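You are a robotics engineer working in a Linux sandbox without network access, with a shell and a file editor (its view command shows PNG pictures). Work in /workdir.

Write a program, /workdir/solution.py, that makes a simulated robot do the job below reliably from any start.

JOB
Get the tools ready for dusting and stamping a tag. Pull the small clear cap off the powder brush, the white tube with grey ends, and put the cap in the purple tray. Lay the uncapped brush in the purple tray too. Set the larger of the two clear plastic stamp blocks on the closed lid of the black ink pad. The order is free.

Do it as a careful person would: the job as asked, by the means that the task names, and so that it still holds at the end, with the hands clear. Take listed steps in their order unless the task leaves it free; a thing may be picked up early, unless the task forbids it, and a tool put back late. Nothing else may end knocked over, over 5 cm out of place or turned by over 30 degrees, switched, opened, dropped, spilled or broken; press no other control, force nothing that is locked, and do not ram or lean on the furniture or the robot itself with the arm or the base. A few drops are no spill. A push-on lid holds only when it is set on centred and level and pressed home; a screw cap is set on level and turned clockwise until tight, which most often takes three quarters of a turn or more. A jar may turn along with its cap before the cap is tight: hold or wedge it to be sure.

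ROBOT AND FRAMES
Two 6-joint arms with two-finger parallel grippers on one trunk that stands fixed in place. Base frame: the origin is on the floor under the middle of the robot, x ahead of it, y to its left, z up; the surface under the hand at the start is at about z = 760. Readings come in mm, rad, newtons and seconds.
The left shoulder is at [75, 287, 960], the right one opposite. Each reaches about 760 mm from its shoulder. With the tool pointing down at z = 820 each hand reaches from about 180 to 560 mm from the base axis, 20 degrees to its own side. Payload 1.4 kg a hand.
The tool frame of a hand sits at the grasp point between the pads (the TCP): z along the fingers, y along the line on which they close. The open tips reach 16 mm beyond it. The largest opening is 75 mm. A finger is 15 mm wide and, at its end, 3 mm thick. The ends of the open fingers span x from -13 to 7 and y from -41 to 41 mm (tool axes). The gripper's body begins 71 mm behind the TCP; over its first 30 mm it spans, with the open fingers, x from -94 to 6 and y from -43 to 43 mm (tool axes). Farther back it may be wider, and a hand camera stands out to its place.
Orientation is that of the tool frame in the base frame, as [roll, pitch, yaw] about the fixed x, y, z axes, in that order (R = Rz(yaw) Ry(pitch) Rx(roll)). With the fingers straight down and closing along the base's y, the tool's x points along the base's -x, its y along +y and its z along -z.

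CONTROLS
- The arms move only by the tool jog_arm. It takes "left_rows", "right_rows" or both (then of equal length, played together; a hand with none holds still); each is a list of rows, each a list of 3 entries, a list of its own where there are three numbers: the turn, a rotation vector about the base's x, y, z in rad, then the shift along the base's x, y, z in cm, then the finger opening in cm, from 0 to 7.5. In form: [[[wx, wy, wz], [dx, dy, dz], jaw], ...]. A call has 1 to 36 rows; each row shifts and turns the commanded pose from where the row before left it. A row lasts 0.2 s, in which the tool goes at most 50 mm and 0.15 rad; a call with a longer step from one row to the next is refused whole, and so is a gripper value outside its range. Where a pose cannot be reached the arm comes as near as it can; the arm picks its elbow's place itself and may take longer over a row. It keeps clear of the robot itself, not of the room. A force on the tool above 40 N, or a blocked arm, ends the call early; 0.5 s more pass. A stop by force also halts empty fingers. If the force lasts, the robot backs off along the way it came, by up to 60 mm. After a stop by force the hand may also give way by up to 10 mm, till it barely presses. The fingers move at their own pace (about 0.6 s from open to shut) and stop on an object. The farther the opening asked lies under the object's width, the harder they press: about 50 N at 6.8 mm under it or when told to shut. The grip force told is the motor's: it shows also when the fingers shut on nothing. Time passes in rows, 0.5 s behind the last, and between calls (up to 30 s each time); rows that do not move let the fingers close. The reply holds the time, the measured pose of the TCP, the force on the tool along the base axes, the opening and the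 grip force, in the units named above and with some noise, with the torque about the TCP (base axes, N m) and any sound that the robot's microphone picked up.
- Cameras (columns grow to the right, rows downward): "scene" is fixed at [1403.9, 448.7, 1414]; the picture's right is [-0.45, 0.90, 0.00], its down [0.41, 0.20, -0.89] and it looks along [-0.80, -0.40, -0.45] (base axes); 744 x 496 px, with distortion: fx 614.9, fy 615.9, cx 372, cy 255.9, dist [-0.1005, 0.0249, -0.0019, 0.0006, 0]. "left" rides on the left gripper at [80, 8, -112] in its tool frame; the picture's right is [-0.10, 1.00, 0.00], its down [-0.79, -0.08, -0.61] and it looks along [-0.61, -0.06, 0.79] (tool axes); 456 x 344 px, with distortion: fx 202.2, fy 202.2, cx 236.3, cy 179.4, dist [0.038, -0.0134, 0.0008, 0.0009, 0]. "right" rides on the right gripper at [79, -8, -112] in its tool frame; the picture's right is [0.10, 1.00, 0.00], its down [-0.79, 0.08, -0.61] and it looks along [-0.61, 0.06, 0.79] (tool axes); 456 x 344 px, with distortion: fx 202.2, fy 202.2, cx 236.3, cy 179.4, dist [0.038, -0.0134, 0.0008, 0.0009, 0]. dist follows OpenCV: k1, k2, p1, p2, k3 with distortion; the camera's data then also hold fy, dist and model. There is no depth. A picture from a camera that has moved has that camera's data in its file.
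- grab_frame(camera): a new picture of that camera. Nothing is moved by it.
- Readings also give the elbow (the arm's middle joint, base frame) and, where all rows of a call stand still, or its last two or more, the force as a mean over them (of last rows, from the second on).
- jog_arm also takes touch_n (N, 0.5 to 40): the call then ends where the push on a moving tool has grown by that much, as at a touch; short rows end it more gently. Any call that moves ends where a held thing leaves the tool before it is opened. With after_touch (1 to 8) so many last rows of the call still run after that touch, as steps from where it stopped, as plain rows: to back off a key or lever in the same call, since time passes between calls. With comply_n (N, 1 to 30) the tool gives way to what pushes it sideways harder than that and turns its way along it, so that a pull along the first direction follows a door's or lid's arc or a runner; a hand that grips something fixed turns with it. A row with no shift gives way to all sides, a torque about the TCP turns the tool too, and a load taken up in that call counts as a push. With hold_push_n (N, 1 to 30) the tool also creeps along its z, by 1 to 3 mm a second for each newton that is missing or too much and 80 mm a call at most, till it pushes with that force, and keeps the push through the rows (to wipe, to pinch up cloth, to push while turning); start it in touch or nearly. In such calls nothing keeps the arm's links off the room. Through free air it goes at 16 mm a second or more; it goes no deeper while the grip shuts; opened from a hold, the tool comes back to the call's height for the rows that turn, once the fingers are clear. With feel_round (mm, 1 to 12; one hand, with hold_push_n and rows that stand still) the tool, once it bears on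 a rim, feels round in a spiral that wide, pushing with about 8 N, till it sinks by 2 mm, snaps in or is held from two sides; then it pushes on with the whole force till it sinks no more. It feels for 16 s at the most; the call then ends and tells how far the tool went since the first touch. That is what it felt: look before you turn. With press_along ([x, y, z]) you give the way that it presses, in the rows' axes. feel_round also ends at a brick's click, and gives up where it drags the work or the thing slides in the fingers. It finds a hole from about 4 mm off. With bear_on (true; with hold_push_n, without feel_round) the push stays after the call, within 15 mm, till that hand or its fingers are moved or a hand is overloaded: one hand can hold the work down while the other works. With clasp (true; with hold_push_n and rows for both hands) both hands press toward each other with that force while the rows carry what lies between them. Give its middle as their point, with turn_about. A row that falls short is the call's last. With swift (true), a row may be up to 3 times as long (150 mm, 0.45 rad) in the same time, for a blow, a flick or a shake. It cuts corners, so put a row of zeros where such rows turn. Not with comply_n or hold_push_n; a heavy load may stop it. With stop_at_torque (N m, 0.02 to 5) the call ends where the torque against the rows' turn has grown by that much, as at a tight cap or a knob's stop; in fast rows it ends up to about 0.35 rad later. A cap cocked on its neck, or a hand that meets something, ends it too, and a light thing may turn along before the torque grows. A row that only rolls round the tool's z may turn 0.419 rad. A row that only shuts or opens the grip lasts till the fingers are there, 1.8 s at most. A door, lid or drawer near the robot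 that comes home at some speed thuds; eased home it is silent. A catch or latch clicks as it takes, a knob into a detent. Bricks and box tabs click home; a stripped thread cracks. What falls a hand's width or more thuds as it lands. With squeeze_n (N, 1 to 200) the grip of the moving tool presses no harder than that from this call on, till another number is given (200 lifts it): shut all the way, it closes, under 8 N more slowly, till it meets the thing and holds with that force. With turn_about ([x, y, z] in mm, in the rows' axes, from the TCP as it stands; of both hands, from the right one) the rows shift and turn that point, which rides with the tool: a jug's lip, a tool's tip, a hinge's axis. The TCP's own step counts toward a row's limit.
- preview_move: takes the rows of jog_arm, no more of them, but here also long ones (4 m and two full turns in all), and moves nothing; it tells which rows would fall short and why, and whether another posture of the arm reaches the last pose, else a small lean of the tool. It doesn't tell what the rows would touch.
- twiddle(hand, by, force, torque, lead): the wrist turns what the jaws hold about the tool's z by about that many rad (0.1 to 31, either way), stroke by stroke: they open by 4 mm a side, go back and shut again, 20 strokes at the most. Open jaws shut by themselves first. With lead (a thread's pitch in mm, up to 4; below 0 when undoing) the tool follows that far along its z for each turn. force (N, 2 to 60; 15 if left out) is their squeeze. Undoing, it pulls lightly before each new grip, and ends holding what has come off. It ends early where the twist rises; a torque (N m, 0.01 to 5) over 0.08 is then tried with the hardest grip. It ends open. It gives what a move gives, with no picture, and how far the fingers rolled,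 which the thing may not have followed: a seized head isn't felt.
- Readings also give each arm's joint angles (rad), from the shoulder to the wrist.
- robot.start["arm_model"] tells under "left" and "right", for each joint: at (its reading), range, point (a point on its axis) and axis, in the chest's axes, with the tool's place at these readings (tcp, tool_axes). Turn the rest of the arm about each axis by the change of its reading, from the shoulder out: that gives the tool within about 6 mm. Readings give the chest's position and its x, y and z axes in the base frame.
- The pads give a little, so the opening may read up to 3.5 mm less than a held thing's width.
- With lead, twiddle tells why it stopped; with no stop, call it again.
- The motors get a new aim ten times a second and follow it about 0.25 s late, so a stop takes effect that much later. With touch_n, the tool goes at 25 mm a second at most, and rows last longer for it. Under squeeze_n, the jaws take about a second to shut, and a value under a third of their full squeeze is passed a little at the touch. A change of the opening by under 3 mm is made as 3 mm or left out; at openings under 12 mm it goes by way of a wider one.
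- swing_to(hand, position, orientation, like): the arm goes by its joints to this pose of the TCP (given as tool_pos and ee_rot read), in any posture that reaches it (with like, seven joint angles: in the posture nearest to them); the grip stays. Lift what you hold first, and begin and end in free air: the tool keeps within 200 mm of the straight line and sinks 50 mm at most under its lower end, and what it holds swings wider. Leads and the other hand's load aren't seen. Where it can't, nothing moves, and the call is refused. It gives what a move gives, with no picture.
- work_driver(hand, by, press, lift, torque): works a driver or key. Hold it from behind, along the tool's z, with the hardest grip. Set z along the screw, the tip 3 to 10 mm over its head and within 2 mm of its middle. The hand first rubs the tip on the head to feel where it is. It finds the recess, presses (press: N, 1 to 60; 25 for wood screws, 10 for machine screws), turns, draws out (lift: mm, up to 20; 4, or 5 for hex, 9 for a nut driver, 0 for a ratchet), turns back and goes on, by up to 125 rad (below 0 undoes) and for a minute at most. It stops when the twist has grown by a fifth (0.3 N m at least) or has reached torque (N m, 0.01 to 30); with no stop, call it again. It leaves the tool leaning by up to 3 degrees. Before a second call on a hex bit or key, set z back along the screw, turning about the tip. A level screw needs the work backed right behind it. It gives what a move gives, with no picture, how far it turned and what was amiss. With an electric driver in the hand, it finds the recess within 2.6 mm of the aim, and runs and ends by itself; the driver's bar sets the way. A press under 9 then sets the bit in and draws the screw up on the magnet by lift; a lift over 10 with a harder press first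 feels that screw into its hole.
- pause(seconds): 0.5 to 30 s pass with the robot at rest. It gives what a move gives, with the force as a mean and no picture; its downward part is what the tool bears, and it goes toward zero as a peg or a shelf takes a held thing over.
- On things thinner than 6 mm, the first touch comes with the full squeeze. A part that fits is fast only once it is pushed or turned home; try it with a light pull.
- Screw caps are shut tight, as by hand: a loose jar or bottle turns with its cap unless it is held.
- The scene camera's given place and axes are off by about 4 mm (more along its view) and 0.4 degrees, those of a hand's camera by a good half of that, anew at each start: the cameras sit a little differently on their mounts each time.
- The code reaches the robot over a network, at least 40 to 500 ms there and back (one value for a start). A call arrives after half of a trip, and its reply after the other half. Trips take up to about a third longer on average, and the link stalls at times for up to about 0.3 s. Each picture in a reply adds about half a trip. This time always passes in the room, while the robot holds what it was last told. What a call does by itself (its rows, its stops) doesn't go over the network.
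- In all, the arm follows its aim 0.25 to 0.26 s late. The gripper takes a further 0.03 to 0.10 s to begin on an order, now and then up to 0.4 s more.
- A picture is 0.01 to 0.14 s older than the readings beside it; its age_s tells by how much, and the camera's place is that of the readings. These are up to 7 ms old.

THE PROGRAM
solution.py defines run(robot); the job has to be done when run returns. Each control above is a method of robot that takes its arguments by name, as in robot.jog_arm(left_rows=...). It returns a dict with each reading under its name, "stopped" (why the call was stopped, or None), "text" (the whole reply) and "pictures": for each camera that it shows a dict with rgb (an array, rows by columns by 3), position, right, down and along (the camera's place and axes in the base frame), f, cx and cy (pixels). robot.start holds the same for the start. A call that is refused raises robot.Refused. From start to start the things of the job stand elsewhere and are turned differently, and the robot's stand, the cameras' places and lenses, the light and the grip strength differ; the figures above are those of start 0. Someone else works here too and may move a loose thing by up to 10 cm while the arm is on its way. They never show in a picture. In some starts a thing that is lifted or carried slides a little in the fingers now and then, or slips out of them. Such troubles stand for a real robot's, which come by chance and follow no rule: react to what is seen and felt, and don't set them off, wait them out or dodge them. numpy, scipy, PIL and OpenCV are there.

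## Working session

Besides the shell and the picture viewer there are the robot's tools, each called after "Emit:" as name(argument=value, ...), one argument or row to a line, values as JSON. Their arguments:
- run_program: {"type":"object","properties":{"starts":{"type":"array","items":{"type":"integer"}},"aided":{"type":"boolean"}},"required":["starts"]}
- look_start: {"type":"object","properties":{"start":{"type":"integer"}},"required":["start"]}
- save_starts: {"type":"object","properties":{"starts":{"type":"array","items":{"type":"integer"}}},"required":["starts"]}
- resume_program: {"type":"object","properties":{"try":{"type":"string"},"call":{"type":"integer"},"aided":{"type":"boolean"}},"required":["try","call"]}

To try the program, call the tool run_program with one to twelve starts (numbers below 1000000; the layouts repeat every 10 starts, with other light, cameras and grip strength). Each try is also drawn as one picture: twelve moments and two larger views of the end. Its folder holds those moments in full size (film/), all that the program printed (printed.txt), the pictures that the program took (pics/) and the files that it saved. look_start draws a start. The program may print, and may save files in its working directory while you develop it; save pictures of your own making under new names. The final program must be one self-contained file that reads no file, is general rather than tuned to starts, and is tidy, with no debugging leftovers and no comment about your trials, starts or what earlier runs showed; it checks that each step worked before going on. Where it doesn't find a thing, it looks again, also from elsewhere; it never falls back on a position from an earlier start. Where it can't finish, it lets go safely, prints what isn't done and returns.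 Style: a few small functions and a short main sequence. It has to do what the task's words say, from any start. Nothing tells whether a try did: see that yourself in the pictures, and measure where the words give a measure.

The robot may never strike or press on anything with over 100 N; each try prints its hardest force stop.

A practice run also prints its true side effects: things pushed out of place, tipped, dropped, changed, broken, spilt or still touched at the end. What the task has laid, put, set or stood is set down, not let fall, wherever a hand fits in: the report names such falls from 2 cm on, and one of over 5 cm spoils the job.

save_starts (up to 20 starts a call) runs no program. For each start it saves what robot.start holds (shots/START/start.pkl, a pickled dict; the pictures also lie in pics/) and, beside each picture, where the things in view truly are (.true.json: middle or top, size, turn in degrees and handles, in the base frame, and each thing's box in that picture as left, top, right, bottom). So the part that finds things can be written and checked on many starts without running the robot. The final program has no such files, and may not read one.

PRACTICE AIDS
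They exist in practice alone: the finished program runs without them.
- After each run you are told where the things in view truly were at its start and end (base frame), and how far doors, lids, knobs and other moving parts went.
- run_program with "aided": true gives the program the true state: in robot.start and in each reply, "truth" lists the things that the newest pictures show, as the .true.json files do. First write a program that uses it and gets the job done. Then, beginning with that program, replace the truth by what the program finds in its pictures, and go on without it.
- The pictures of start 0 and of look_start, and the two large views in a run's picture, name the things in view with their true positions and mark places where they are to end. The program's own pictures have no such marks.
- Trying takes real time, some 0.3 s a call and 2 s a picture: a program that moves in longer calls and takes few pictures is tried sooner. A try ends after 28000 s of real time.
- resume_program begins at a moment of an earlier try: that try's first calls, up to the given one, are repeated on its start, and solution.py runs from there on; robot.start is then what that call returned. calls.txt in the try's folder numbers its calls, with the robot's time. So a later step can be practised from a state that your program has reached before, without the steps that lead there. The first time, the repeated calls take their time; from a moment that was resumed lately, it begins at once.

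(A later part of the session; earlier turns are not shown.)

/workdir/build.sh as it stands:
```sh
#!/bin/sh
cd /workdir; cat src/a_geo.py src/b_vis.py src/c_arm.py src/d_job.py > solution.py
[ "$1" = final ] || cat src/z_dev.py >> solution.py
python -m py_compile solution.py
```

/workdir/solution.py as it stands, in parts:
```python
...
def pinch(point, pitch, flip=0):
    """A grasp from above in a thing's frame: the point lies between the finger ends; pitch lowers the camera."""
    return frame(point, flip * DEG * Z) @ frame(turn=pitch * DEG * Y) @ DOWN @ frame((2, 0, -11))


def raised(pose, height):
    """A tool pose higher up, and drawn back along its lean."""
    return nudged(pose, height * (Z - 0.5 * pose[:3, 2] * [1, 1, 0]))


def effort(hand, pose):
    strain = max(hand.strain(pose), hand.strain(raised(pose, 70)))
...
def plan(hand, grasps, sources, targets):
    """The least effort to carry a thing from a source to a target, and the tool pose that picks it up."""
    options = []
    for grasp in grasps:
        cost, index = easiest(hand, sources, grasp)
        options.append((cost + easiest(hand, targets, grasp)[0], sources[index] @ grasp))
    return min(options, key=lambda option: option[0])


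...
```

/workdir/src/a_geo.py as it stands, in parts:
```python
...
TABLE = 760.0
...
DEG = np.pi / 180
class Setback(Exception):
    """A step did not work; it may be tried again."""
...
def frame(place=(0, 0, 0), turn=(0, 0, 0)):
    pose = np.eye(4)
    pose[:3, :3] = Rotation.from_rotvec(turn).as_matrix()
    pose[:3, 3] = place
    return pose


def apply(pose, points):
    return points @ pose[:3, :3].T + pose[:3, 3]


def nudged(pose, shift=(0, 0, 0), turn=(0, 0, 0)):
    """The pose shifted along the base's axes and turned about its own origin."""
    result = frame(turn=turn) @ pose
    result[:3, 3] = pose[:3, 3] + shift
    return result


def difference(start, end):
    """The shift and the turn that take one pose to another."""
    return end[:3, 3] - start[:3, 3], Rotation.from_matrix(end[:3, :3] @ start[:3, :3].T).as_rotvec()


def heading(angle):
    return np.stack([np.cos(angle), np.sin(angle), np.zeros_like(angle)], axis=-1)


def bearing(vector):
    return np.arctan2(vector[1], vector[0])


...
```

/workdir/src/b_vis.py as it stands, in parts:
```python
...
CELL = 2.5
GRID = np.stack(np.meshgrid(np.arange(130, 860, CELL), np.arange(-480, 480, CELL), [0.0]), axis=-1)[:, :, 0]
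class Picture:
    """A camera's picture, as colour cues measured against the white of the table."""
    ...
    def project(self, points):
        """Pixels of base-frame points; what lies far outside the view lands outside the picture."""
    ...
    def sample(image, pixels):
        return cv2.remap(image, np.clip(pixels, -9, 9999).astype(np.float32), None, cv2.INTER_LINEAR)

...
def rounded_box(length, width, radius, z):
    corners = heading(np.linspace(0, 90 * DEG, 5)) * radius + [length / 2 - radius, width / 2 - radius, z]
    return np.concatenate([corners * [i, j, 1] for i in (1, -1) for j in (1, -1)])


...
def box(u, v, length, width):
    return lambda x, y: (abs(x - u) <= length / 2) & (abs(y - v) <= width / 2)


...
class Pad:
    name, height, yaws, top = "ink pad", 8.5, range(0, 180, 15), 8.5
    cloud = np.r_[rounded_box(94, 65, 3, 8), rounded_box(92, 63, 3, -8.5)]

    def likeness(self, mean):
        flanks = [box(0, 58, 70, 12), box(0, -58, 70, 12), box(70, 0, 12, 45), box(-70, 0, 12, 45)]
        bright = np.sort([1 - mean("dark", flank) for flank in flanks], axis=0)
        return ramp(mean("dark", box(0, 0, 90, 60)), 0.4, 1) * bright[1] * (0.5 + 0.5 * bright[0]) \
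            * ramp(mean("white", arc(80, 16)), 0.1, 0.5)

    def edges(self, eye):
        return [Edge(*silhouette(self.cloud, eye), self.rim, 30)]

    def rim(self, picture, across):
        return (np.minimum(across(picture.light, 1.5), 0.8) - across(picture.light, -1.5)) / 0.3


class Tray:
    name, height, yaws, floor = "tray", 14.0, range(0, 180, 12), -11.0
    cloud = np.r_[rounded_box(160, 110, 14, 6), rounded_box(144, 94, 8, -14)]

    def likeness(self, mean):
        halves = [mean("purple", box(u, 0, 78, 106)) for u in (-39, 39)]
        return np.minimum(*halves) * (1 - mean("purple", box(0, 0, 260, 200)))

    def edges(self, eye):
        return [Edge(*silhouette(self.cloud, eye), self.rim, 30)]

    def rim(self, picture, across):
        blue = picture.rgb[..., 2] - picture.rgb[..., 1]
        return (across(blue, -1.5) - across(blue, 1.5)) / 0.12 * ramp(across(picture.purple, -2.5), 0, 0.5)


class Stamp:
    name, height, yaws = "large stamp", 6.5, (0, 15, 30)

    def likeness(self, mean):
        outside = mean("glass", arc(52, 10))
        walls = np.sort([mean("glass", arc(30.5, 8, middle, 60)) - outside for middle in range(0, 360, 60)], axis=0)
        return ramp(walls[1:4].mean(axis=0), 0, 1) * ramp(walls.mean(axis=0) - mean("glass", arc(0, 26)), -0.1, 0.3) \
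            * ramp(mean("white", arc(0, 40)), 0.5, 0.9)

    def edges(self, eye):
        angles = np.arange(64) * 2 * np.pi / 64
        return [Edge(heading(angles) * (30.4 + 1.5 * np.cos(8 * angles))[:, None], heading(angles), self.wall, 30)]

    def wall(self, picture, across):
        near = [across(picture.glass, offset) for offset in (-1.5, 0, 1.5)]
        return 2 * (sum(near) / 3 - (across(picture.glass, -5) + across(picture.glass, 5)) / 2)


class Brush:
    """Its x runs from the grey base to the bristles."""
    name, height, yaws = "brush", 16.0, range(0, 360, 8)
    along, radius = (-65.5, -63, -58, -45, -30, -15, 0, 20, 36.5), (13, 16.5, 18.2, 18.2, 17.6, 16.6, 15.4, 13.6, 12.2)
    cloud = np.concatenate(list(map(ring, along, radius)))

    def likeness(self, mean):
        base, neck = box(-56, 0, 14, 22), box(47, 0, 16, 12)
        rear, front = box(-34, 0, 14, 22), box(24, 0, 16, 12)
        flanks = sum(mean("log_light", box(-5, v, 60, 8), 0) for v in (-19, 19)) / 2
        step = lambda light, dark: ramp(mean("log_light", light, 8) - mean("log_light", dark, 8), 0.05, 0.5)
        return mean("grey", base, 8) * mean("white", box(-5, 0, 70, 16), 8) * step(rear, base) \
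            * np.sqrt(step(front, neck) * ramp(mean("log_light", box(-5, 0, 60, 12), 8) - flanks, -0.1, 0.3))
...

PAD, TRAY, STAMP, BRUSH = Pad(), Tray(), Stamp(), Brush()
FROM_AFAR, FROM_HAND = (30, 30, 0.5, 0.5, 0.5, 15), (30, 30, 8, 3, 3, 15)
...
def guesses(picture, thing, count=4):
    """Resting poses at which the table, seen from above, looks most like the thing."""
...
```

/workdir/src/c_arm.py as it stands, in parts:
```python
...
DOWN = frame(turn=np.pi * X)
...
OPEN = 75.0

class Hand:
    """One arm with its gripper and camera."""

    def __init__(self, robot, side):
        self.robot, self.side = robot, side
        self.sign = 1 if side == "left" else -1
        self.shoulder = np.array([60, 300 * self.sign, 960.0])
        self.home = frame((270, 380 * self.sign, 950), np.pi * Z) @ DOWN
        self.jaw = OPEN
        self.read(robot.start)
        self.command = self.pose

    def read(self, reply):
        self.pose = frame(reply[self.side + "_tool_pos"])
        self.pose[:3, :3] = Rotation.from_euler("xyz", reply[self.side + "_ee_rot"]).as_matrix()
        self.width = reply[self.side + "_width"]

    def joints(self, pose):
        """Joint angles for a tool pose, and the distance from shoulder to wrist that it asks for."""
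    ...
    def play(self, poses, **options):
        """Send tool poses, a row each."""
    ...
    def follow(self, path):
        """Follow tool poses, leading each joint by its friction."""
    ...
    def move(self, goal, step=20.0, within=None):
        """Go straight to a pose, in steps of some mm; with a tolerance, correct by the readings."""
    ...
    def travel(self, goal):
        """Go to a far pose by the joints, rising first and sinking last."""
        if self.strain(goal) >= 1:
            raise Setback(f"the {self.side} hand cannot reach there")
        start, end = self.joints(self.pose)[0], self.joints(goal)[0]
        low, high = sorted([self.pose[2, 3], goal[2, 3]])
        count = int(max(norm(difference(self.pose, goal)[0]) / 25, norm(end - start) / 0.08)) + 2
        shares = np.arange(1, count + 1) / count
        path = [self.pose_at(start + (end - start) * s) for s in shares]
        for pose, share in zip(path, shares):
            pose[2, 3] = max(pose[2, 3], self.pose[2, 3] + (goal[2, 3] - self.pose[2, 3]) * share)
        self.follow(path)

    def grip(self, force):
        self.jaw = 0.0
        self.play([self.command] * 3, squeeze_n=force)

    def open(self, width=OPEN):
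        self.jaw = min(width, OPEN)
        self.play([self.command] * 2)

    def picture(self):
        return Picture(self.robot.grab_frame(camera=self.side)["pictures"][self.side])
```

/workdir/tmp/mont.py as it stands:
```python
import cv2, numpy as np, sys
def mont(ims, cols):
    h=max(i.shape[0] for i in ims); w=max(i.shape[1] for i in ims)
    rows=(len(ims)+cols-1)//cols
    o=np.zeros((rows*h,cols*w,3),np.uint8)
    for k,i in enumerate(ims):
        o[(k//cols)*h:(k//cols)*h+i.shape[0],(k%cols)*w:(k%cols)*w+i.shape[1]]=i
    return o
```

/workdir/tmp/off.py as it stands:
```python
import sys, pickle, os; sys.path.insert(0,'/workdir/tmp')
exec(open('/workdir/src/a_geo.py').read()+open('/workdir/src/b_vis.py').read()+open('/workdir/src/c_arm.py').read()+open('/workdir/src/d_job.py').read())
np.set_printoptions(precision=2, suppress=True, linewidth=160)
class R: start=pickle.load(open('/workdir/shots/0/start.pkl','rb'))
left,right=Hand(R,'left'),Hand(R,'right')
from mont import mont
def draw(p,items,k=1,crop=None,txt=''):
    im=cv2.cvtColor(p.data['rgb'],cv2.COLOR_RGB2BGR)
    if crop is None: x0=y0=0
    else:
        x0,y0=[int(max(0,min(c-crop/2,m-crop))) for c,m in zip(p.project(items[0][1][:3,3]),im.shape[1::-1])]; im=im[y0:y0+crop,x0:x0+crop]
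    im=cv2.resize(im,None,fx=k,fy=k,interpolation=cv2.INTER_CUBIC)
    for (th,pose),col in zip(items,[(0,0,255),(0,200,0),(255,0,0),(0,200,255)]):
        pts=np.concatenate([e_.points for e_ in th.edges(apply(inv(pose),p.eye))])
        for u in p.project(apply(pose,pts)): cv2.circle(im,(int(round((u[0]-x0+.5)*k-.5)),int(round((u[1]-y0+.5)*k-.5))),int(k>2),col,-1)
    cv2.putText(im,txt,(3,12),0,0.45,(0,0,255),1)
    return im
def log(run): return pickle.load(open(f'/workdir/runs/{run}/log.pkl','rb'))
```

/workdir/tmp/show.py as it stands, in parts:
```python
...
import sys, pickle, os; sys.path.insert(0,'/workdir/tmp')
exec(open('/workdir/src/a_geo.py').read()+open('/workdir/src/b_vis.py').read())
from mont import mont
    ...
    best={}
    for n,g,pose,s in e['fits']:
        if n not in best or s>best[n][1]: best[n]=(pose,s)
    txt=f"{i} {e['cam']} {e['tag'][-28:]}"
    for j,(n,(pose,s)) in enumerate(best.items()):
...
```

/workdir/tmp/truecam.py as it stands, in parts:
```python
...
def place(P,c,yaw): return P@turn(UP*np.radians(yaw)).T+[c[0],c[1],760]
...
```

View /workdir/tmp/m0.png

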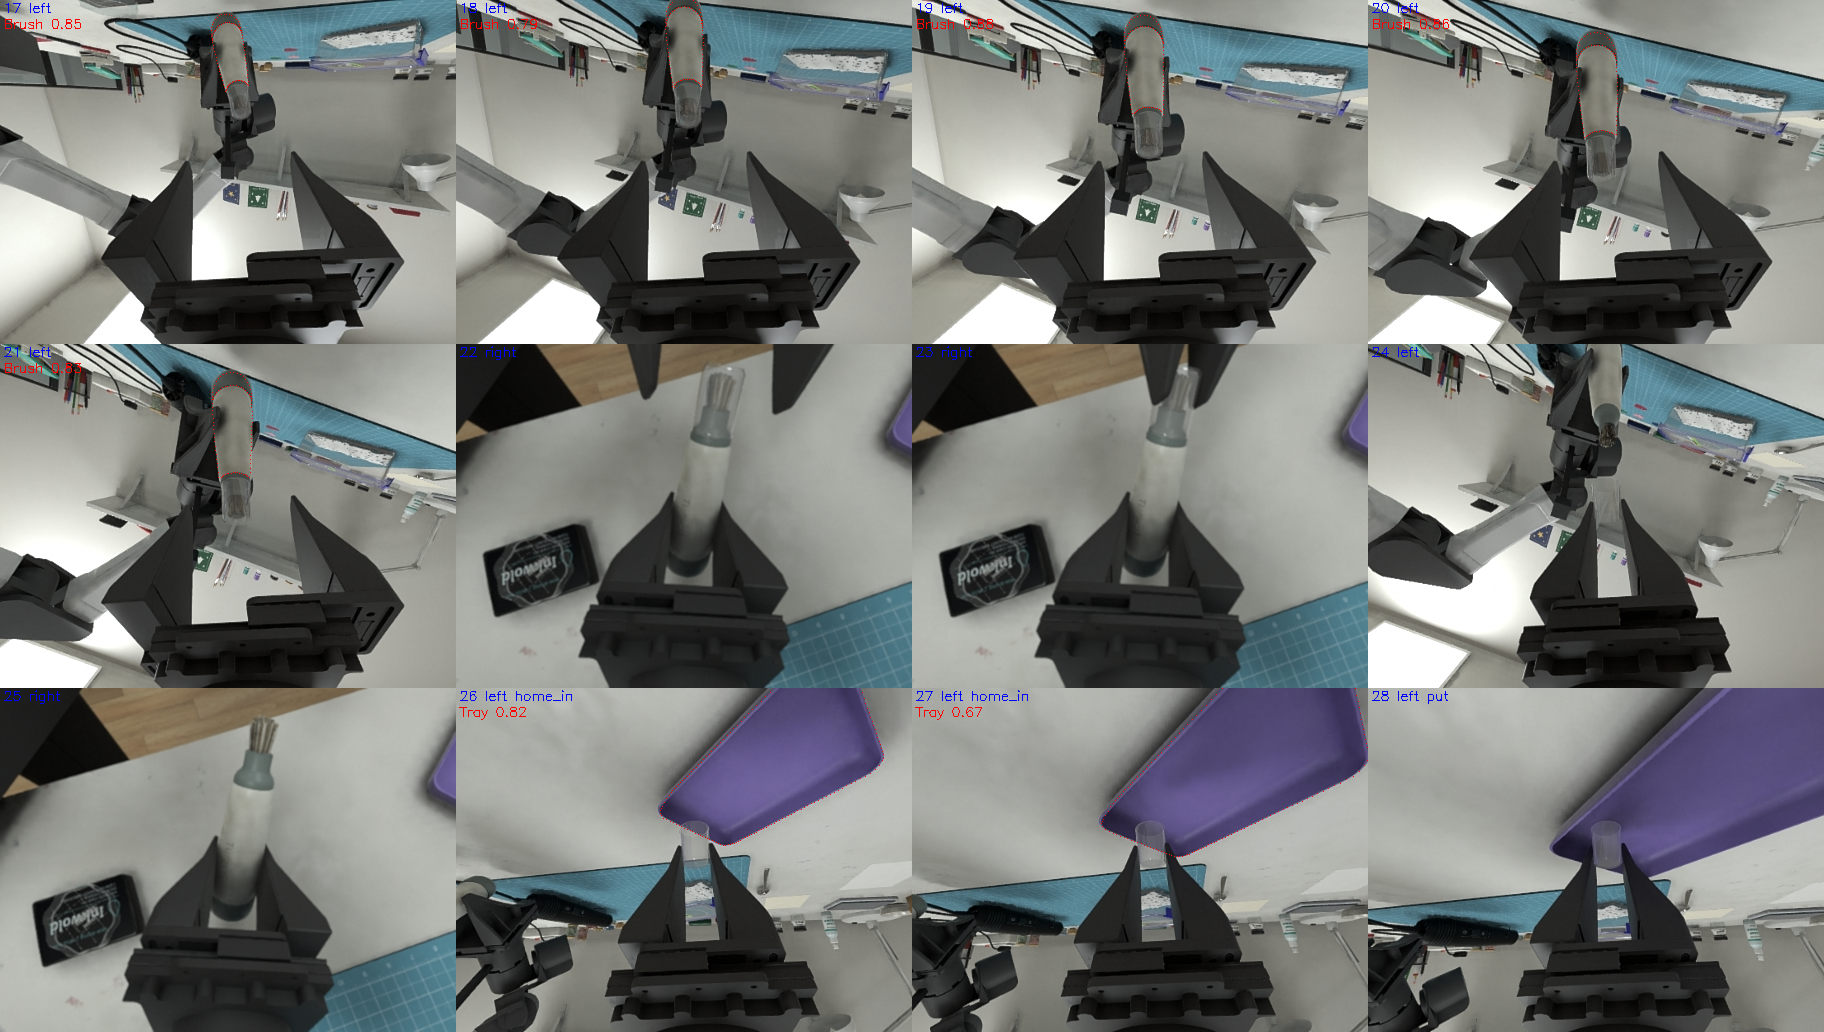

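View /workdir/tmp/m1.png

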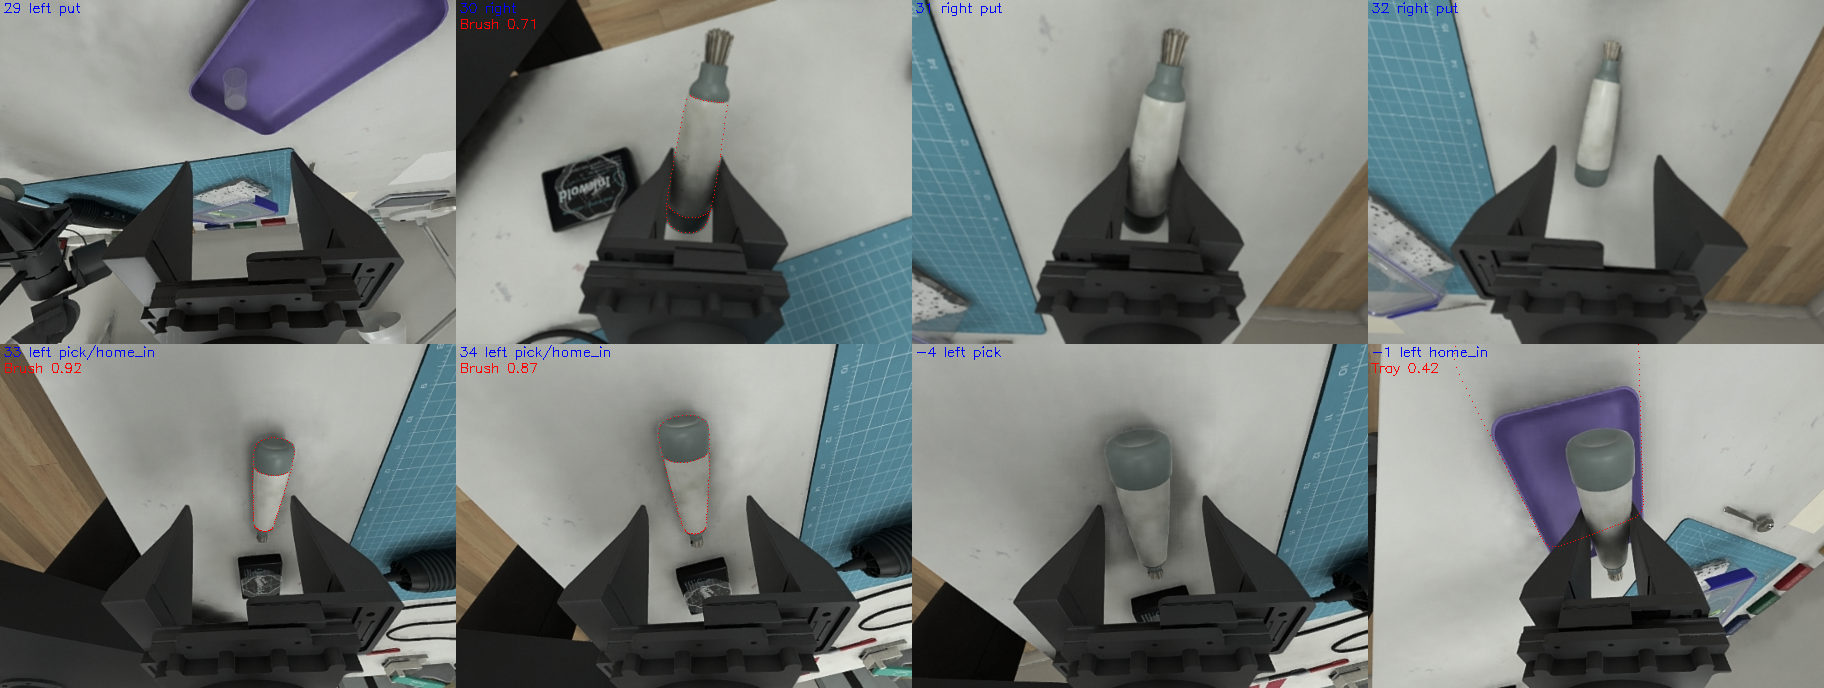

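```bash
cd /workdir && cp -r src src_v1 && python - <<'EOF'
s=open('src/b_vis.py').read()
s+='''

def search(picture, thing, slack, expected=None):
    """The thing's pose in the picture, or None; where it is expected is tried first."""
    found = []
    if expected is not None:
        seen = fit(picture, thing, expected, slack)
        if seen.support > 0.75:
            return seen.pose
        found = [(seen, 1), (refit(picture, thing, expected, slack, 30), 0.8)]
    found += [(fit(picture, thing, guess, slack), likeness) for likeness, guess in guesses(picture, thing) if likeness > 0.05]
    found = [(seen.support * likeness ** 0.25, seen.pose) for seen, likeness in found if seen.support > 0.45]
    return max(found, key=lambda item: item[0])[1] if found else None
'''
open('src/b_vis.py','w').write(s)

s=open('src/c_arm.py').read()
s=s.replace('''        self.jaw = OPEN
        self.read(robot.start)
        self.command = self.pose
''','''        self.jaw, self.heard = OPEN, ""
        self.load, self.held = None, None
        self.read(robot.start)
        self.command = self.pose
''')
s=s.replace('''        self.width = reply[self.side + "_width"]
''','''        self.width = reply[self.side + "_width"]
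        self.heard += "".join(line for line in reply["text"].splitlines() if line.startswith("heard"))
''')
s=s.replace('''        self.follow(path)

    def grip(self, force):
        self.jaw = 0.0
        self.play([self.command] * 3, squeeze_n=force)

    def open(self, width=OPEN):
        self.jaw = min(width, OPEN)
        self.play([self.command] * 2)
''','''        self.follow(path)

    def touch_down(self, goal, doubt):
        """Sink to a pose and on past it, by the doubt at most, until the readings stop following."""
        self.move(nudged(goal, doubt * Z), step=8)
        for height in np.arange(doubt - 3, -doubt - 1, -3):
            before = self.pose[2, 3]
            self.move(nudged(goal, height * Z))
            if before - self.pose[2, 3] < 1.2 and self.pose[2, 3] - goal[2, 3] > height + 2.5:
                return

    def grip(self, thing, pose):
        """Shut on a thing that lies at this pose, and check by the opening that it is held."""
        self.load, self.held, self.jaw = thing, inv(self.pose) @ pose, 0.0
        self.play([self.command] * 3, squeeze_n=thing.squeeze)
        if not self.holds(thing):
            raise Setback(f"the {self.side} hand missed the {thing.name}")

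    def holds(self, thing):
        self.read(self.robot.pause(seconds=0.5))
        return self.load is thing and thing.widths[0] < self.width < thing.widths[1]

    def open(self, width=OPEN):
        self.load, self.jaw = None, min(width, OPEN)
        self.play([self.command] * 2)

    def withdraw(self):
        """Back out of the work; an empty hand opens first."""
        if self.jaw == 0 and not self.holds(self.load):
            self.open(self.width + 15)
        if self.pose[2, 3] < TABLE + 70 or not self.load:
            self.move(nudged(self.pose, 35 * Z), step=10)
            self.move(raised(self.pose, 30))
        if not self.load:
            self.open()

    def park(self):
        if not self.load and norm(difference(self.pose, self.home)[0]) > 30:
            self.travel(self.home)
''')
s=s.replace('''class Hand:''','''def raised(pose, height):
    """A tool pose higher up, and drawn back along its lean."""
    return nudged(pose, height * (Z - 0.5 * pose[:3, 2] * [1, 1, 0]))


class Hand:''')
open('src/c_arm.py','w').write(s)

s=open('src/b_vis.py').read()
s=s.replace('''    name, height, yaws = "large stamp", 6.5, (0, 15, 30)
''','''    name, height, yaws = "large stamp", 6.5, (0, 15, 30)
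    squeeze, widths = 25, (54, 68)
''')
s=s.replace('''    name, height, yaws = "brush", 16.0, range(0, 360, 8)
''','''    name, height, yaws = "brush", 16.0, range(0, 360, 8)
    squeeze, widths, tilt = 40, (24, 38), 4 * DEG
''')
s=s.replace('''PAD, TRAY, STAMP, BRUSH = Pad(), Tray(), Stamp(), Brush()''','''class Cap:
    name, height, yaws = "cap", 14.0, (0,)
    squeeze, widths = 30, (15, 31)


PAD, TRAY, STAMP, BRUSH, CAP = Pad(), Tray(), Stamp(), Brush(), Cap()''')
open('src/b_vis.py','w').write(s)
EOF
cat > src/d_job.py <<'EOF'


# ---------------------------------------------------------------- planning

def resting(thing, pose):
    """The pose levelled and set on the table."""
    return frame([*pose[:2, 3], TABLE + thing.height], bearing(pose[:3, 0]) * Z)


def unrolled(pose):
    """The same axis of a round thing, with its y level."""
    return frame(pose[:3, 3], bearing(pose[:3, 0]) * Z) @ frame(turn=-np.arcsin(pose[2, 0]) * Y)


def spun(poses, axis, degrees):
    return [pose @ frame(turn=angle * DEG * axis) for pose in poses for angle in degrees]


def rolled(poses):
    return spun(poses, X, range(-36, 37, 6))


def pinch(point, pitch, flip=0):
    """A grasp from above in a thing's frame: the point lies between the finger ends; pitch lowers the camera."""
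    return frame(point, flip * DEG * Z) @ frame(turn=pitch * DEG * Y) @ DOWN @ frame((2, 0, -11))


def effort(hand, tool):
    strain = max(hand.strain(tool), hand.strain(raised(tool, 70)))
    turn = norm(difference(hand.pose, tool)[1])
    return 2 * strain ** 2 + 4 * tool[2, 1] ** 2 + 0.5 * tool[2, 0] ** 2 + 0.02 * turn + BEYOND_REACH * (strain > 0.97)


def easiest(hand, poses, grasp):
    """The least effort with which a hand can have this grasp on a thing at one of the poses, and that tool pose."""
    return min(((effort(hand, pose @ grasp), pose @ grasp) for pose in poses), key=lambda option: option[0])


def plan(hand, grasps, sources, targets):
    """The least effort to carry a thing from a source to a target, and the tool pose that picks it up."""
    options = [(easiest(hand, sources, grasp), easiest(hand, targets, grasp)[0]) for grasp in grasps]
    return min(((cost + later, tool) for (cost, tool), later in options), key=lambda option: option[0])


def on_lid(pad):
    return spun([pad @ frame((PAD.top + STAMP.height) * Z)], Z, range(0, 360, 10))


def in_corners(tray, height):
    corners = [tray @ frame((u, v, TRAY.floor + height)) for u in (-50, 50) for v in (-26, 26)]
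    return spun(corners, Z, range(0, 360, 15))


def lying(place, degrees):
    """The poses of the brush as it lies on its taper, centred on a place."""
    return [pose @ frame(BRUSH.height * Z, BRUSH.tilt * Y) for pose in spun([place], Z, degrees)]


def along_tray(tray, cap):
    """The brush's poses in the tray, beside the cap."""
    side = np.sign(apply(inv(tray), cap[:3, 3])[1])
    return rolled(lying(tray @ frame((0, -14 * side, TRAY.floor)), (0, 180)))


BEYOND_REACH = 100
STAMP_GRASPS = [pinch((0, 0, 1), pitch) for pitch in (20, 30)]
BRUSH_GRASPS = [pinch((-12, 0, -6), pitch, flip) for flip in (0, 180) for pitch in range(0, 36, 7)]
CAP_ON_BRUSH = frame(54.6 * X, 90 * DEG * Y)
CAP_PULL = pinch((0, 0, 3), 30)
IN_HAND, IN_AIR = (6, 6, 4, 4, 4, 4), (15, 15, 15, 4, 4, 4)


# ---------------------------------------------------------------- the bench

class Bench:
    """The two hands, and where the things were last seen."""

    def __init__(self, robot):
        self.robot = robot
        self.hands = self.left, self.right = Hand(robot, "left"), Hand(robot, "right")
        self.places, self.lost = {}, set()
        self.chance = np.random.default_rng(0)
        self.bare = None

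    def overview(self):
        return Picture(self.robot.grab_frame(camera="scene")["pictures"]["scene"])

    def survey(self):
        """Find the things, and the bare table, from afar."""
        for hand in self.hands:
            hand.park()
        picture = self.overview()
        bare = picture.white.copy()
        for thing in STAMP, PAD, BRUSH, TRAY:
            pose = search(picture, thing, FROM_AFAR)
            if pose is not None:
                self.places[thing] = resting(thing, pose)
                cover = [picture.project(apply(pose, rounded_box(*thing.room, 20, z))) for z in (-thing.height, thing.height)]
                cv2.fillConvexPoly(bare, cv2.convexHull(np.concatenate(cover).astype(np.int32)), 1.0)
        self.bare = picture.sample(cv2.medianBlur(bare, 5), picture.project(GRID + TABLE * Z)) > 0.5

    def clear_spot(self, but):
        """A bare place on the table that is handy for both arms."""
        bare = self.bare.copy()
        for thing in self.places.keys() - {but, CAP}:
            x, y, _ = np.moveaxis(apply(inv(self.places[thing]), GRID + TABLE * Z), -1, 0)
            bare &= ~box(0, 0, *thing.room)(x, y)
        room = cv2.distanceTransform(bare.astype(np.uint8), cv2.DIST_L2, 5) * CELL
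        reach = np.max([norm(GRID - hand.shoulder * [1, 1, 0], axis=2) for hand in self.hands], axis=0)
        merit = np.minimum(room, 110) - 0.6 * np.maximum(reach - 500, 0)
        return frame(GRID[np.unravel_index(merit.argmax(), merit.shape)] + TABLE * Z)

    def look_over(self, hand, point):
        """A picture of the table around a point, from well above."""
        out = bearing(point - hand.shoulder) + np.pi + self.chance.uniform(-15, 15) * DEG
        tools = [raised(frame([*point[:2], TABLE], out * Z) @ pinch((-30, 0, 0), pitch), 130) for pitch in range(15, 61, 5)]
        hand.travel(min(tools, key=hand.strain))
        return hand.picture()

    def find(self, hand, thing):
        """Where the thing is; if it is lost, look for it from one place after another."""
        if thing in self.places and thing not in self.lost:
            return self.places[thing]
        points = [hand.shoulder + far * heading(-hand.sign * angle * DEG) for far in (380, 560) for angle in (5, 30, 55)]
        if thing in self.places:
            last = self.places[thing][:3, 3]
            points = [last] + sorted(points, key=lambda point: norm(point - last))
        for point in points + [None]:
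            if point is None:
                hand.park()
            pose = search(self.overview(), thing, FROM_AFAR) if point is None else \
                search(self.look_over(hand, point), thing, FROM_HAND)
            if pose is not None:
                self.places[thing] = resting(thing, pose)
                self.lost.discard(thing)
                return self.places[thing]
        raise Setback(f"the {thing.name} is nowhere to be seen")

    def see(self, hand, thing, expected):
        """The thing's pose as the hand sees it from where it is."""
        pose = search(hand.picture(), thing, FROM_HAND, expected)
        if pose is None:
            self.lost.add(thing)
            raise Setback(f"the {thing.name} is not where it was")
        self.places[thing] = resting(thing, pose)
        return pose

    def approach(self, hand, thing, choose, heights):
        """Come down over a thing, looking again at each height; choose gives the tool pose for the thing's pose."""
        pose = self.find(hand, thing)
        for _ in range(2):
            hand.travel(raised(choose(pose), heights[0]))
            pose = self.see(hand, thing, pose)
            if norm(difference(hand.pose, raised(choose(pose), heights[0]))[0]) < 30:
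                break
        stance = inv(pose) @ choose(pose)
        for height in heights[1:]:
            hand.move(raised(pose @ stance, height), within=2.5)
            before, pose = pose, self.see(hand, thing, pose)
            if norm(difference(before, pose)[0]) > 20:
                raise Setback(f"the {thing.name} has moved")
        return pose, pose @ stance


# ---------------------------------------------------------------- handling

def pick(bench, hand, thing, choose):
    hand.open()
    pose, tool = bench.approach(hand, thing, choose, (75, 45, 25))
    hand.move(nudged(tool, 22 * Z), within=1.5)
    hand.move(tool, step=8, within=2.5)
    hand.grip(thing, pose)
    hand.held[1, 3] = 0
    hand.move(nudged(hand.pose, 45 * Z), step=12)
    if not hand.holds(thing):
        raise Setback(f"the {thing.name} slipped away")


def put(bench, hand, tool, doubt):
    """Set the load down with the tool at about this pose, and draw back."""
    thing = hand.load
    hand.move(nudged(tool, 18 * Z), within=2)
    hand.touch_down(tool, doubt)
    bench.places[thing] = resting(thing, hand.pose @ hand.held)
    hand.open(hand.width + 14)
    hand.withdraw()


def check_brush_in_hand(hand):
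    """Measure how the brush lies in the fingers now."""
    seen = refit(hand.picture(), BRUSH, hand.pose @ hand.held, IN_HAND, 16)
    if seen.support > 0.45:
        hand.held = inv(hand.pose) @ seen.pose


def relay_brush(bench, hand, later):
    """Lay the held brush on bare table, turned so that the later effort is least."""
    check_brush_in_hand(hand)
    options = lying(bench.clear_spot(BRUSH), range(0, 360, 15))
    best = min(options, key=lambda pose: easiest(hand, rolled([pose]), inv(hand.held))[0] + later(pose))
    tool = easiest(hand, rolled([best]), inv(hand.held))[1]
    hand.travel(raised(tool, 50))
    put(bench, hand, tool, 12)


def take_brush(bench, hand, grasps, targets):
    """Pick the brush up with one of the grasps, so that it can be brought to one of the targets."""
    pick(bench, hand, BRUSH, lambda pose: plan(hand, grasps, rolled([pose]), targets)[1])
    check_brush_in_hand(hand)


# ---------------------------------------------------------------- the steps

def set_stamp(bench):
    hand = bench.right
    if not hand.load:
        lids = on_lid(bench.find(hand, PAD))
        pick(bench, hand, STAMP, lambda pose: plan(hand, STAMP_GRASPS, spun([pose], Z, np.arange(22.5, 360, 45)), lids)[1])
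    pad, tool = bench.approach(hand, PAD, lambda pose: easiest(hand, on_lid(pose), inv(hand.held))[1], (55, 30))
    put(bench, hand, tool, 6)
    hand.picture()


def uncap(bench):
    left, right = bench.hands
    shown = spun(spun([bench.clear_spot(BRUSH) @ frame(90 * Z)], Z, range(80, 150, 5)), Y, [-45])
    pull = lambda brush, back: brush @ frame(back * X) @ CAP_ON_BRUSH @ CAP_PULL
    if not right.load:
        take_brush(bench, right, BRUSH_GRASPS[:1], shown)
    brush = min(shown, key=lambda pose: norm([right.strain(pose @ inv(right.held)), left.strain(pull(pose, 0)),
                                              left.strain(pull(pose, 90)), 0.3 * left.joints(pull(pose, 0))[0][4]]))
    right.move(nudged(right.pose, 20 * Z))
    right.travel(brush @ inv(right.held))
    check_brush_in_hand(right)
    brush = unrolled(right.pose @ right.held)
    left.travel(pull(brush, 90))
    for spread, back in (50, 45), (16, 20), (10, 0), (6, 0):
        seen = refit(left.picture(), BRUSH, brush, IN_AIR, spread)
        if seen.support < 0.6:
            raise Setback("the left hand does not see the brush")
        brush = unrolled(seen.pose)
        left.move(pull(brush, back), within=1.5)
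    left.grip(CAP, brush @ CAP_ON_BRUSH)
    left.heard = ""
    left.play([nudged(left.command, far * brush[:3, 0]) for far in np.r_[3:40:3, 45:75:8]])
    if not left.holds(CAP):
        raise Setback("the fingers slid off the cap")
    left.held = inv(CAP_PULL)


def stow_cap(bench):
    hand = bench.left
    tray, tool = bench.approach(hand, TRAY, lambda pose: easiest(hand, in_corners(pose, CAP.height), inv(hand.held))[1], (70, 40))
    put(bench, hand, tool, 6)
    hand.picture()


def stow_brush(bench):
    left, right = bench.hands
    berths = along_tray(bench.places[TRAY], bench.places[CAP])
    if right.load:
        left.park()
        relay_brush(bench, right, lambda pose: plan(left, BRUSH_GRASPS, rolled([pose]), berths)[0])
    right.park()
    if not left.load:
        take_brush(bench, left, BRUSH_GRASPS, berths)
    tray, tool = bench.approach(left, TRAY, lambda pose: easiest(left, along_tray(pose, bench.places[CAP]), inv(left.held))[1], (60, 40))
    put(bench, left, tool, 6)
    left.picture()


def attempt(step, bench, tries=5):
    for _ in range(tries):
        try:
            step(bench)
            return True
        except Setback as setback:
            print(f"{step.__name__}: {setback}")
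            for hand in bench.hands:
                if hand.load and not hand.holds(hand.load):
                    bench.places[hand.load] = resting(hand.load, hand.pose @ hand.held)
                    bench.lost.add(hand.load)
                    hand.withdraw()
                elif hand.pose[2, 3] < TABLE + 70:
                    hand.withdraw()
    return False


def run(robot):
    bench = Bench(robot)
    bench.survey()
    for step in set_stamp, uncap, stow_cap, stow_brush:
        if not attempt(step, bench):
            print("Not done:", step.__name__)
            break
    for hand in bench.hands:
        hand.park()
EOF
python - <<'EOF'
s=open('/workdir/src/b_vis.py').read()
s=s.replace('''range(0, 180, 15), 8.5
''','''range(0, 180, 15), 8.5
    room = 125, 95
''').replace('''range(0, 180, 12), -11.0
''','''range(0, 180, 12), -11.0
    room = 190, 140
''').replace('''    squeeze, widths = 25, (54, 68)''','''    room, squeeze, widths = (90, 90), 25, (54, 68)''').replace('''    squeeze, widths, tilt = 40, (24, 38), 4 * DEG''','''    room, squeeze, widths, tilt = (170, 65), 40, (24, 38), 4 * DEG''')
open('/workdir/src/b_vis.py','w').write(s)
EOF
cat > src/z_dev.py <<'EOF'


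# ---- dev logging
import pickle, time, traceback
LOG, NOTES = [], []
_init, _fit, _run, _search, _refit = Picture.__init__, fit, run, search, refit
def where(): return "/".join(f.name for f in traceback.extract_stack()[:-2] if f.name not in ("picture", "<module>", "run", "_run_code", "<lambda>", "attempt", "_run_module_as_main", "run_path", "_run_module_code", "play", "follow", "call"))
def note(*a): NOTES.append(f"[{LAST.get('n', 0)} t{LAST.get('clock', 0):.0f} p{len(LOG) - 1}] " + " ".join(map(str, a)))
def _pinit(self, data):
    _init(self, data); self.entry = dict(data=data, fits=[], result=[], tag=where(), truth=LAST.get("truth"), cam=LAST.get("cam"), hands=dict(POSES), call=LAST.get("n")); LOG.append(self.entry)
Picture.__init__ = _pinit
LAST, POSES = {}, {}
def fit(picture, thing, guess, *a, **k):
    s = _fit(picture, thing, guess, *a, **k); picture.entry["fits"].append((type(thing).__name__, guess, s.pose, s.support)); return s
def search(picture, thing, slack, expected=None):
    r = _search(picture, thing, slack, expected)
    sup = [f[3] for f in picture.entry["fits"] if f[2] is r]
    picture.entry["result"].append((type(thing).__name__, expected, r, sup[0] if sup else 0))
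    note("search", picture.entry["cam"], thing.name, None if r is None else r[:3, 3].round(0), "%.2f" % (sup[0] if sup else 0), "" if r is None or expected is None else difference(expected, r)[0].round(1))
    return r
def refit(picture, thing, guess, slack, spread):
    s = _refit(picture, thing, guess, slack, spread)
    if slack not in (FROM_HAND, FROM_AFAR):
        picture.entry["result"].append((type(thing).__name__, guess, s.pose, s.support))
        note("refit", picture.entry["cam"], thing.name, "%.2f" % s.support, difference(guess, s.pose)[0].round(1), "%.0f deg" % np.degrees(np.arccos(min(1, guess[:3, 0] @ s.pose[:3, 0]))))
    return s
_td, _grip, _sb = Hand.touch_down, Hand.grip, Setback.__init__
def _td2(self, goal, doubt):
    LAST["zs"] = []; _td(self, goal, doubt); note("touch", self.side, [(round(z[self.side][0] - goal[2, 3], 1), z[self.side][1]) for z in LAST.pop("zs")], "lag %.1f" % (self.pose[2, 3] - self.command[2, 3]), difference(goal, self.pose)[0].round(1))
def _grip2(self, thing, pose):
    self.picture()
    try: _grip(self, thing, pose)
    finally: note("grip", self.side, thing.name, self.width)
def _sb2(self, *a): _sb(self, *a); note("SETBACK", *a, where())
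Hand.touch_down, Hand.grip, Setback.__init__ = _td2, _grip2, _sb2
class Spy:
    def __init__(self, robot): self.r = robot; self.Refused = robot.Refused; self.start = robot.start
    def __getattr__(self, name):
        def call(**k):
            r = getattr(self.r, name)(**k)
            LAST["n"] = LAST.get("n", 0) + 1
            if "clock" in r: LAST["clock"] = r["clock"]
            if name == "grab_frame": LAST.update(truth=r.get("truth"), cam=k["camera"])
            for h in ("left", "right"):
                if h + "_tool_pos" in r: POSES[h] = (r[h + "_tool_pos"], r[h + "_ee_rot"], r[h + "_width"])
            if "zs" in LAST: LAST["zs"].append({h: (r[h + "_tool_pos"][2], r[h + "_contact_force"][2]) for h in POSES})
            if r["stopped"]: note("STOP", name, r["stopped"][:200], where(), POSES)
            extra = [l for l in r["text"].split("\n") if "heard" in l or "sound" in l]
            if extra: note("SOUND", extra)
            return r
        return call
def run(robot):
    np.set_printoptions(precision=2, suppress=True, linewidth=160, legacy="1.25")
    try: _run(Spy(robot))
    finally:
        pickle.dump(LOG, open("log.pkl", "wb")); open("notes.txt", "w").write("\n".join(NOTES) + "\n")
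EOF
python - <<'EOF'
s=open('/workdir/tmp/show.py').read()
s=s.replace('''    for n,g,pose,s in e['fits']:
        if n not in best or s>best[n][1]: best[n]=(pose,s)
''','''    for n,g,pose,s in e.get('result',e['fits']):
        if pose is not None: best[n]=(pose,s)
''')
open('/workdir/tmp/show.py','w').write(s)
EOF
./build.sh; python - <<'EOF'
exec(open('/workdir/tmp/off.py').read())
old=frame((68.6 - 9, 0, 0)) @ frame(turn=120 * DEG * Y) @ DOWN @ frame((2, 0, -9))
print(old); print(CAP_ON_BRUSH@CAP_PULL)
print(R.start.keys())
EOF
```

```text
[[-0.5   0.   -0.87 66.39]
 [ 0.   -1.   -0.    0.  ]
 [-0.87 -0.    0.5  -6.23]
 [ 0.    0.    0.    1.  ]]
[[-0.5   0.   -0.87 66.13]
 [ 0.   -1.   -0.    0.  ]
 [-0.87 -0.    0.5  -7.23]
 [ 0.    0.    0.    1.  ]]
dict_keys(['stopped', 'text', 'clock', 'left_tool_pos', 'left_ee_rot', 'left_contact_force', 'left_torque', 'left_width', 'left_grasp_force', 'left_joint angles', 'left_elbow', 'right_tool_pos', 'right_ee_rot', 'right_contact_force', 'right_torque', 'right_width', 'right_grasp_force', 'right_joint angles', 'right_elbow', 'chest position', 'chest axes', 'pictures', 'arm_model'])
```

```bash
cd /workdir && sed -i 's/CAP_PULL = pinch((0, 0, 3), 30)/CAP_PULL = pinch((0, 0, 1), 30)/' src/d_job.py && ./build.sh
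```

```text
(no output)
```

Emit:
run_program(
  starts=[0,1,2],
  aided=true,
)

```text
start 0: the program ran to its end; ended at 222 s after 161 calls; force stops 0; side effects: none; picture: runs/008_start0/film.png
truly, at the start (base frame, mm): anti-static powder brush middle [472.0, -137.0, 776.0], turned -143.0 degrees; powder tray top [607.0, 162.0, 763.0], turned 84.0 degrees; large clear stamp middle [394.0, -18.0, 766.0], turned 178.0 degrees; ink pad lid middle [290.0, -191.0, 772.0], turned -135.0 degrees; gel pen middle [162.0, -621.0, 764.0], turned -137.0 degrees; heat tool cord middle [399.0, -616.0, 768.0]; tweezer arm middle [489.0, -485.0, 768.0], turned to -0.0 degrees (shut 0.0, open 4.0); cross-lock tweezers middle [507.0, -493.0, 770.0], turned -51.0 degrees; gel pen middle [226.0, -704.0, 764.0], turned -128.0 degrees; heat tool middle [539.0, -397.0, 792.0], turned -35.0 degrees; watermark ink pad middle [290.0, -191.0, 767.0], turned -135.0 degrees; heat tool switch middle [531.0, -357.0, 792.0], turned to -0.0 degrees (shut 0.0, open -22.0); card strip middle [35.0, -672.0, 760.0], turned -132.0 degrees; card strip middle [81.0, -718.0, 760.0], turned -137.0 degrees; wire stand middle [593.0, -435.0, 773.0], turned to -0.0 degrees (shut 0.0, open 62.0); brush cap middle [494.0, -187.0, 774.0], turned -143.0 degrees
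truly, at the end (base frame, mm): anti-static powder brush middle [632.0, 166.0, 779.0], turned 19.0 degrees; powder tray top [608.0, 161.0, 763.0], turned 84.0 degrees; large clear stamp middle [291.0, -190.0, 784.0], turned -160.0 degrees; ink pad lid middle [291.0, -190.0, 772.0], turned -135.0 degrees; watermark ink pad middle [291.0, -190.0, 767.0], turned -135.0 degrees; heat tool switch middle [531.0, -357.0, 792.0], turned to -0.0 degrees (shut 0.0, open -22.0); heat tool middle [539.0, -397.0, 792.0], turned -35.0 degrees; tweezer arm middle [489.0, -485.0, 768.0], turned to -0.0 degrees (shut 0.0, open 4.0); cross-lock tweezers middle [507.0, -493.0, 770.0], turned -51.0 degrees; heat tool cord middle [399.0, -616.0, 768.0]; gel pen middle [162.0, -621.0, 764.0], turned -137.0 degrees; wire stand middle [593.0, -435.0, 773.0], turned to -0.0 degrees (shut 0.0, open 62.0); gel pen middle [226.0, -704.0, 764.0], turned -128.0 degrees; card strip middle [35.0, -672.0, 760.0], turned -132.0 degrees; card strip middle [81.0, -718.0, 760.0], turned -137.0 degrees; brush cap middle [580.0, 116.0, 778.0], turned -31.0 degrees
truly, parts that move: tweezer arm turns from 0 (shut) to 4 (open) degrees: -0 at the start, -0 to -0 on the way, -0 at the end; heat tool switch turns from 0 (shut) to -22 (open) degrees: -0 at the start, -0 to -0 on the way, -0 at the end; wire stand turns from 0 (shut) to 62 (open) degrees: -0 at the start, -0 to -0 on the way, -0 at the end; left powder box latch turns from 0 (shut) to 100 (open) degrees: -0 at the start, -0 to -0 on the way, -0 at the end; right powder box latch turns from 0 (shut) to 100 (open) degrees: -0 at the start, -0 to -0 on the way, -0 at the end

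start 1: the program ran to its end; ended at 299 s after 169 calls; force stops 0; side effects: none; picture: runs/008_start1/film.png
truly, at the start (base frame, mm): anti-static powder brush middle [542.0, -137.0, 776.0], turned -143.0 degrees; powder tray top [682.0, 103.0, 763.0], turned 21.0 degrees; large clear stamp middle [257.0, -128.0, 766.0], turned -96.0 degrees; ink pad lid middle [361.0, -191.0, 772.0], turned -135.0 degrees; gel pen middle [233.0, -621.0, 764.0], turned -137.0 degrees; gel pen middle [296.0, -704.0, 764.0], turned -128.0 degrees; card strip middle [106.0, -672.0, 760.0], turned -132.0 degrees; card strip middle [152.0, -718.0, 760.0], turned -137.0 degrees; heat tool cord middle [470.0, -616.0, 768.0]; watermark ink pad middle [361.0, -191.0, 767.0], turned -135.0 degrees; tweezer arm middle [560.0, -485.0, 768.0], turned to -0.0 degrees (shut 0.0, open 4.0); cross-lock tweezers middle [577.0, -493.0, 770.0], turned -51.0 degrees; punch lever middle [318.0, -855.0, 818.0], turned to -0.0 degrees (shut 0.0, open 18.0); circle punch middle [317.0, -854.0, 785.0], turned 135.0 degrees; heat tool middle [610.0, -397.0, 792.0], turned -35.0 degrees; heat tool switch middle [602.0, -357.0, 792.0], turned to -0.0 degrees (shut 0.0, open -22.0)
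truly, at the end (base frame, mm): anti-static powder brush middle [445.0, -20.0, 775.0], turned -116.0 degrees; powder tray top [686.0, 102.0, 763.0], turned 21.0 degrees; large clear stamp middle [358.0, -196.0, 784.0], turned -68.0 degrees; ink pad lid middle [360.0, -191.0, 772.0], turned -135.0 degrees; watermark ink pad middle [360.0, -191.0, 767.0], turned -135.0 degrees; gel pen middle [233.0, -621.0, 764.0], turned -137.0 degrees; heat tool cord middle [470.0, -616.0, 768.0]; heat tool middle [610.0, -397.0, 792.0], turned -35.0 degrees; heat tool switch middle [602.0, -357.0, 792.0], turned to -0.0 degrees (shut 0.0, open -22.0); gel pen middle [296.0, -704.0, 764.0], turned -128.0 degrees; card strip middle [106.0, -672.0, 760.0], turned -132.0 degrees; card strip middle [152.0, -718.0, 760.0], turned -137.0 degrees; wire stand middle [663.0, -435.0, 773.0], turned to -0.0 degrees (shut 0.0, open 62.0)
truly, parts that move: tweezer arm turns from 0 (shut) to 4 (open) degrees: -0 at the start, -0 to -0 on the way, -0 at the end; punch lever turns from 0 (shut) to 18 (open) degrees: -0 at the start, -0 to -0 on the way, -0 at the end; heat tool switch turns from 0 (shut) to -22 (open) degrees: -0 at the start, -0 to -0 on the way, -0 at the end; wire stand turns from 0 (shut) to 62 (open) degrees: -0 at the start, -0 to -0 on the way, -0 at the end; right powder box latch turns from 0 (shut) to 100 (open) degrees: -0 at the start, -0 to -0 on the way, -0 at the end; left powder box latch turns from 0 (shut) to 100 (open) degrees: -0 at the start, -0 to -0 on the way, -0 at the end
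set_stamp: the large stamp is not where it was
set_stamp: the large stamp is not where it was
stow_brush: the brush is not where it was
stow_brush: the left hand cannot reach there
stow_brush: the left hand cannot reach there
stow_brush: the left hand cannot reach there
stow_brush: the left hand cannot reach there
Not done: stow_brush

start 2: the program ran to its end; ended at 187 s after 138 calls; force stops 0; side effects: powder brush is still touched; picture: runs/008_start2/film.png
truly, at the start (base frame, mm): anti-static powder brush middle [542.0, -137.0, 776.0], turned -143.0 degrees; powder tray top [636.0, 232.0, 763.0], turned 42.0 degrees; large clear stamp middle [397.0, -76.0, 766.0], turned 100.0 degrees; ink pad lid middle [361.0, -191.0, 772.0], turned -135.0 degrees; gel pen middle [233.0, -621.0, 764.0], turned -137.0 degrees; gel pen middle [296.0, -704.0, 764.0], turned -128.0 degrees; heat tool cord middle [470.0, -616.0, 768.0]; watermark ink pad middle [361.0, -191.0, 767.0], turned -135.0 degrees; card strip middle [106.0, -672.0, 760.0], turned -132.0 degrees; card strip middle [152.0, -718.0, 760.0], turned -137.0 degrees; tweezer arm middle [560.0, -485.0, 768.0], turned to -0.0 degrees (shut 0.0, open 4.0); cross-lock tweezers middle [577.0, -493.0, 770.0], turned -51.0 degrees; heat tool middle [610.0, -397.0, 792.0], turned -35.0 degrees; heat tool switch middle [602.0, -357.0, 792.0], turned to -0.0 degrees (shut 0.0, open -22.0); punch lever middle [318.0, -855.0, 818.0], turned to -0.0 degrees (shut 0.0, open 18.0)
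truly, at the end (base frame, mm): anti-static powder brush middle [443.0, -36.0, 855.0], turned -64.0 degrees; powder tray top [636.0, 232.0, 763.0], turned 42.0 degrees; large clear stamp middle [359.0, -189.0, 784.0], turned 104.0 degrees; ink pad lid middle [361.0, -191.0, 772.0], turned -135.0 degrees; brush cap middle [424.0, -8.0, 898.0], turned -64.0 degrees; watermark ink pad middle [361.0, -191.0, 767.0], turned -135.0 degrees; powder tray middle [636.0, 232.0, 770.0], turned 42.0 degrees; heat tool switch middle [602.0, -357.0, 792.0], turned to -0.0 degrees (shut 0.0, open -22.0); powder box lid middle [812.0, -151.0, 815.0], turned -108.0 degrees; heat tool middle [610.0, -397.0, 792.0], turned -35.0 degrees; embossing powder box middle [812.0, -151.0, 789.0], turned -108.0 degrees; right powder box latch middle [782.0, -239.0, 811.0], turned to -0.0 degrees (shut 0.0, open 100.0); left powder box latch middle [841.0, -63.0, 811.0], turned to -0.0 degrees (shut 0.0, open 100.0); craft mat middle [743.0, -318.0, 761.0], turned -135.0 degrees
truly, parts that move: tweezer arm turns from 0 (shut) to 4 (open) degrees: -0 at the start, -0 to -0 on the way, -0 at the end; heat tool switch turns from 0 (shut) to -22 (open) degrees: -0 at the start, -0 to -0 on the way, -0 at the end; punch lever turns from 0 (shut) to 18 (open) degrees: -0 at the start, -0 to -0 on the way, -0 at the end; wire stand turns from 0 (shut) to 62 (open) degrees: -0 at the start, -0 to -0 on the way, -0 at the end; right powder box latch turns from 0 (shut) to 100 (open) degrees: -0 at the start, -0 to -0 on the way, -0 at the end; left powder box latch turns from 0 (shut) to 100 (open) degrees: -0 at the start, -0 to -0 on the way, -0 at the end
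set_stamp: the right hand stopped in row 4 (right hand): the held thing left the tool; the commanded pose is now the measured one
set_stamp: the large stamp is not where it was
set_stamp: the large stamp has moved
uncap: the left hand does not see the brush
uncap: the left hand does not see the brush
uncap: the left hand does not see the brush
uncap: the left hand does not see the brush
uncap: the left hand does not see the brush
Not done: uncap
```

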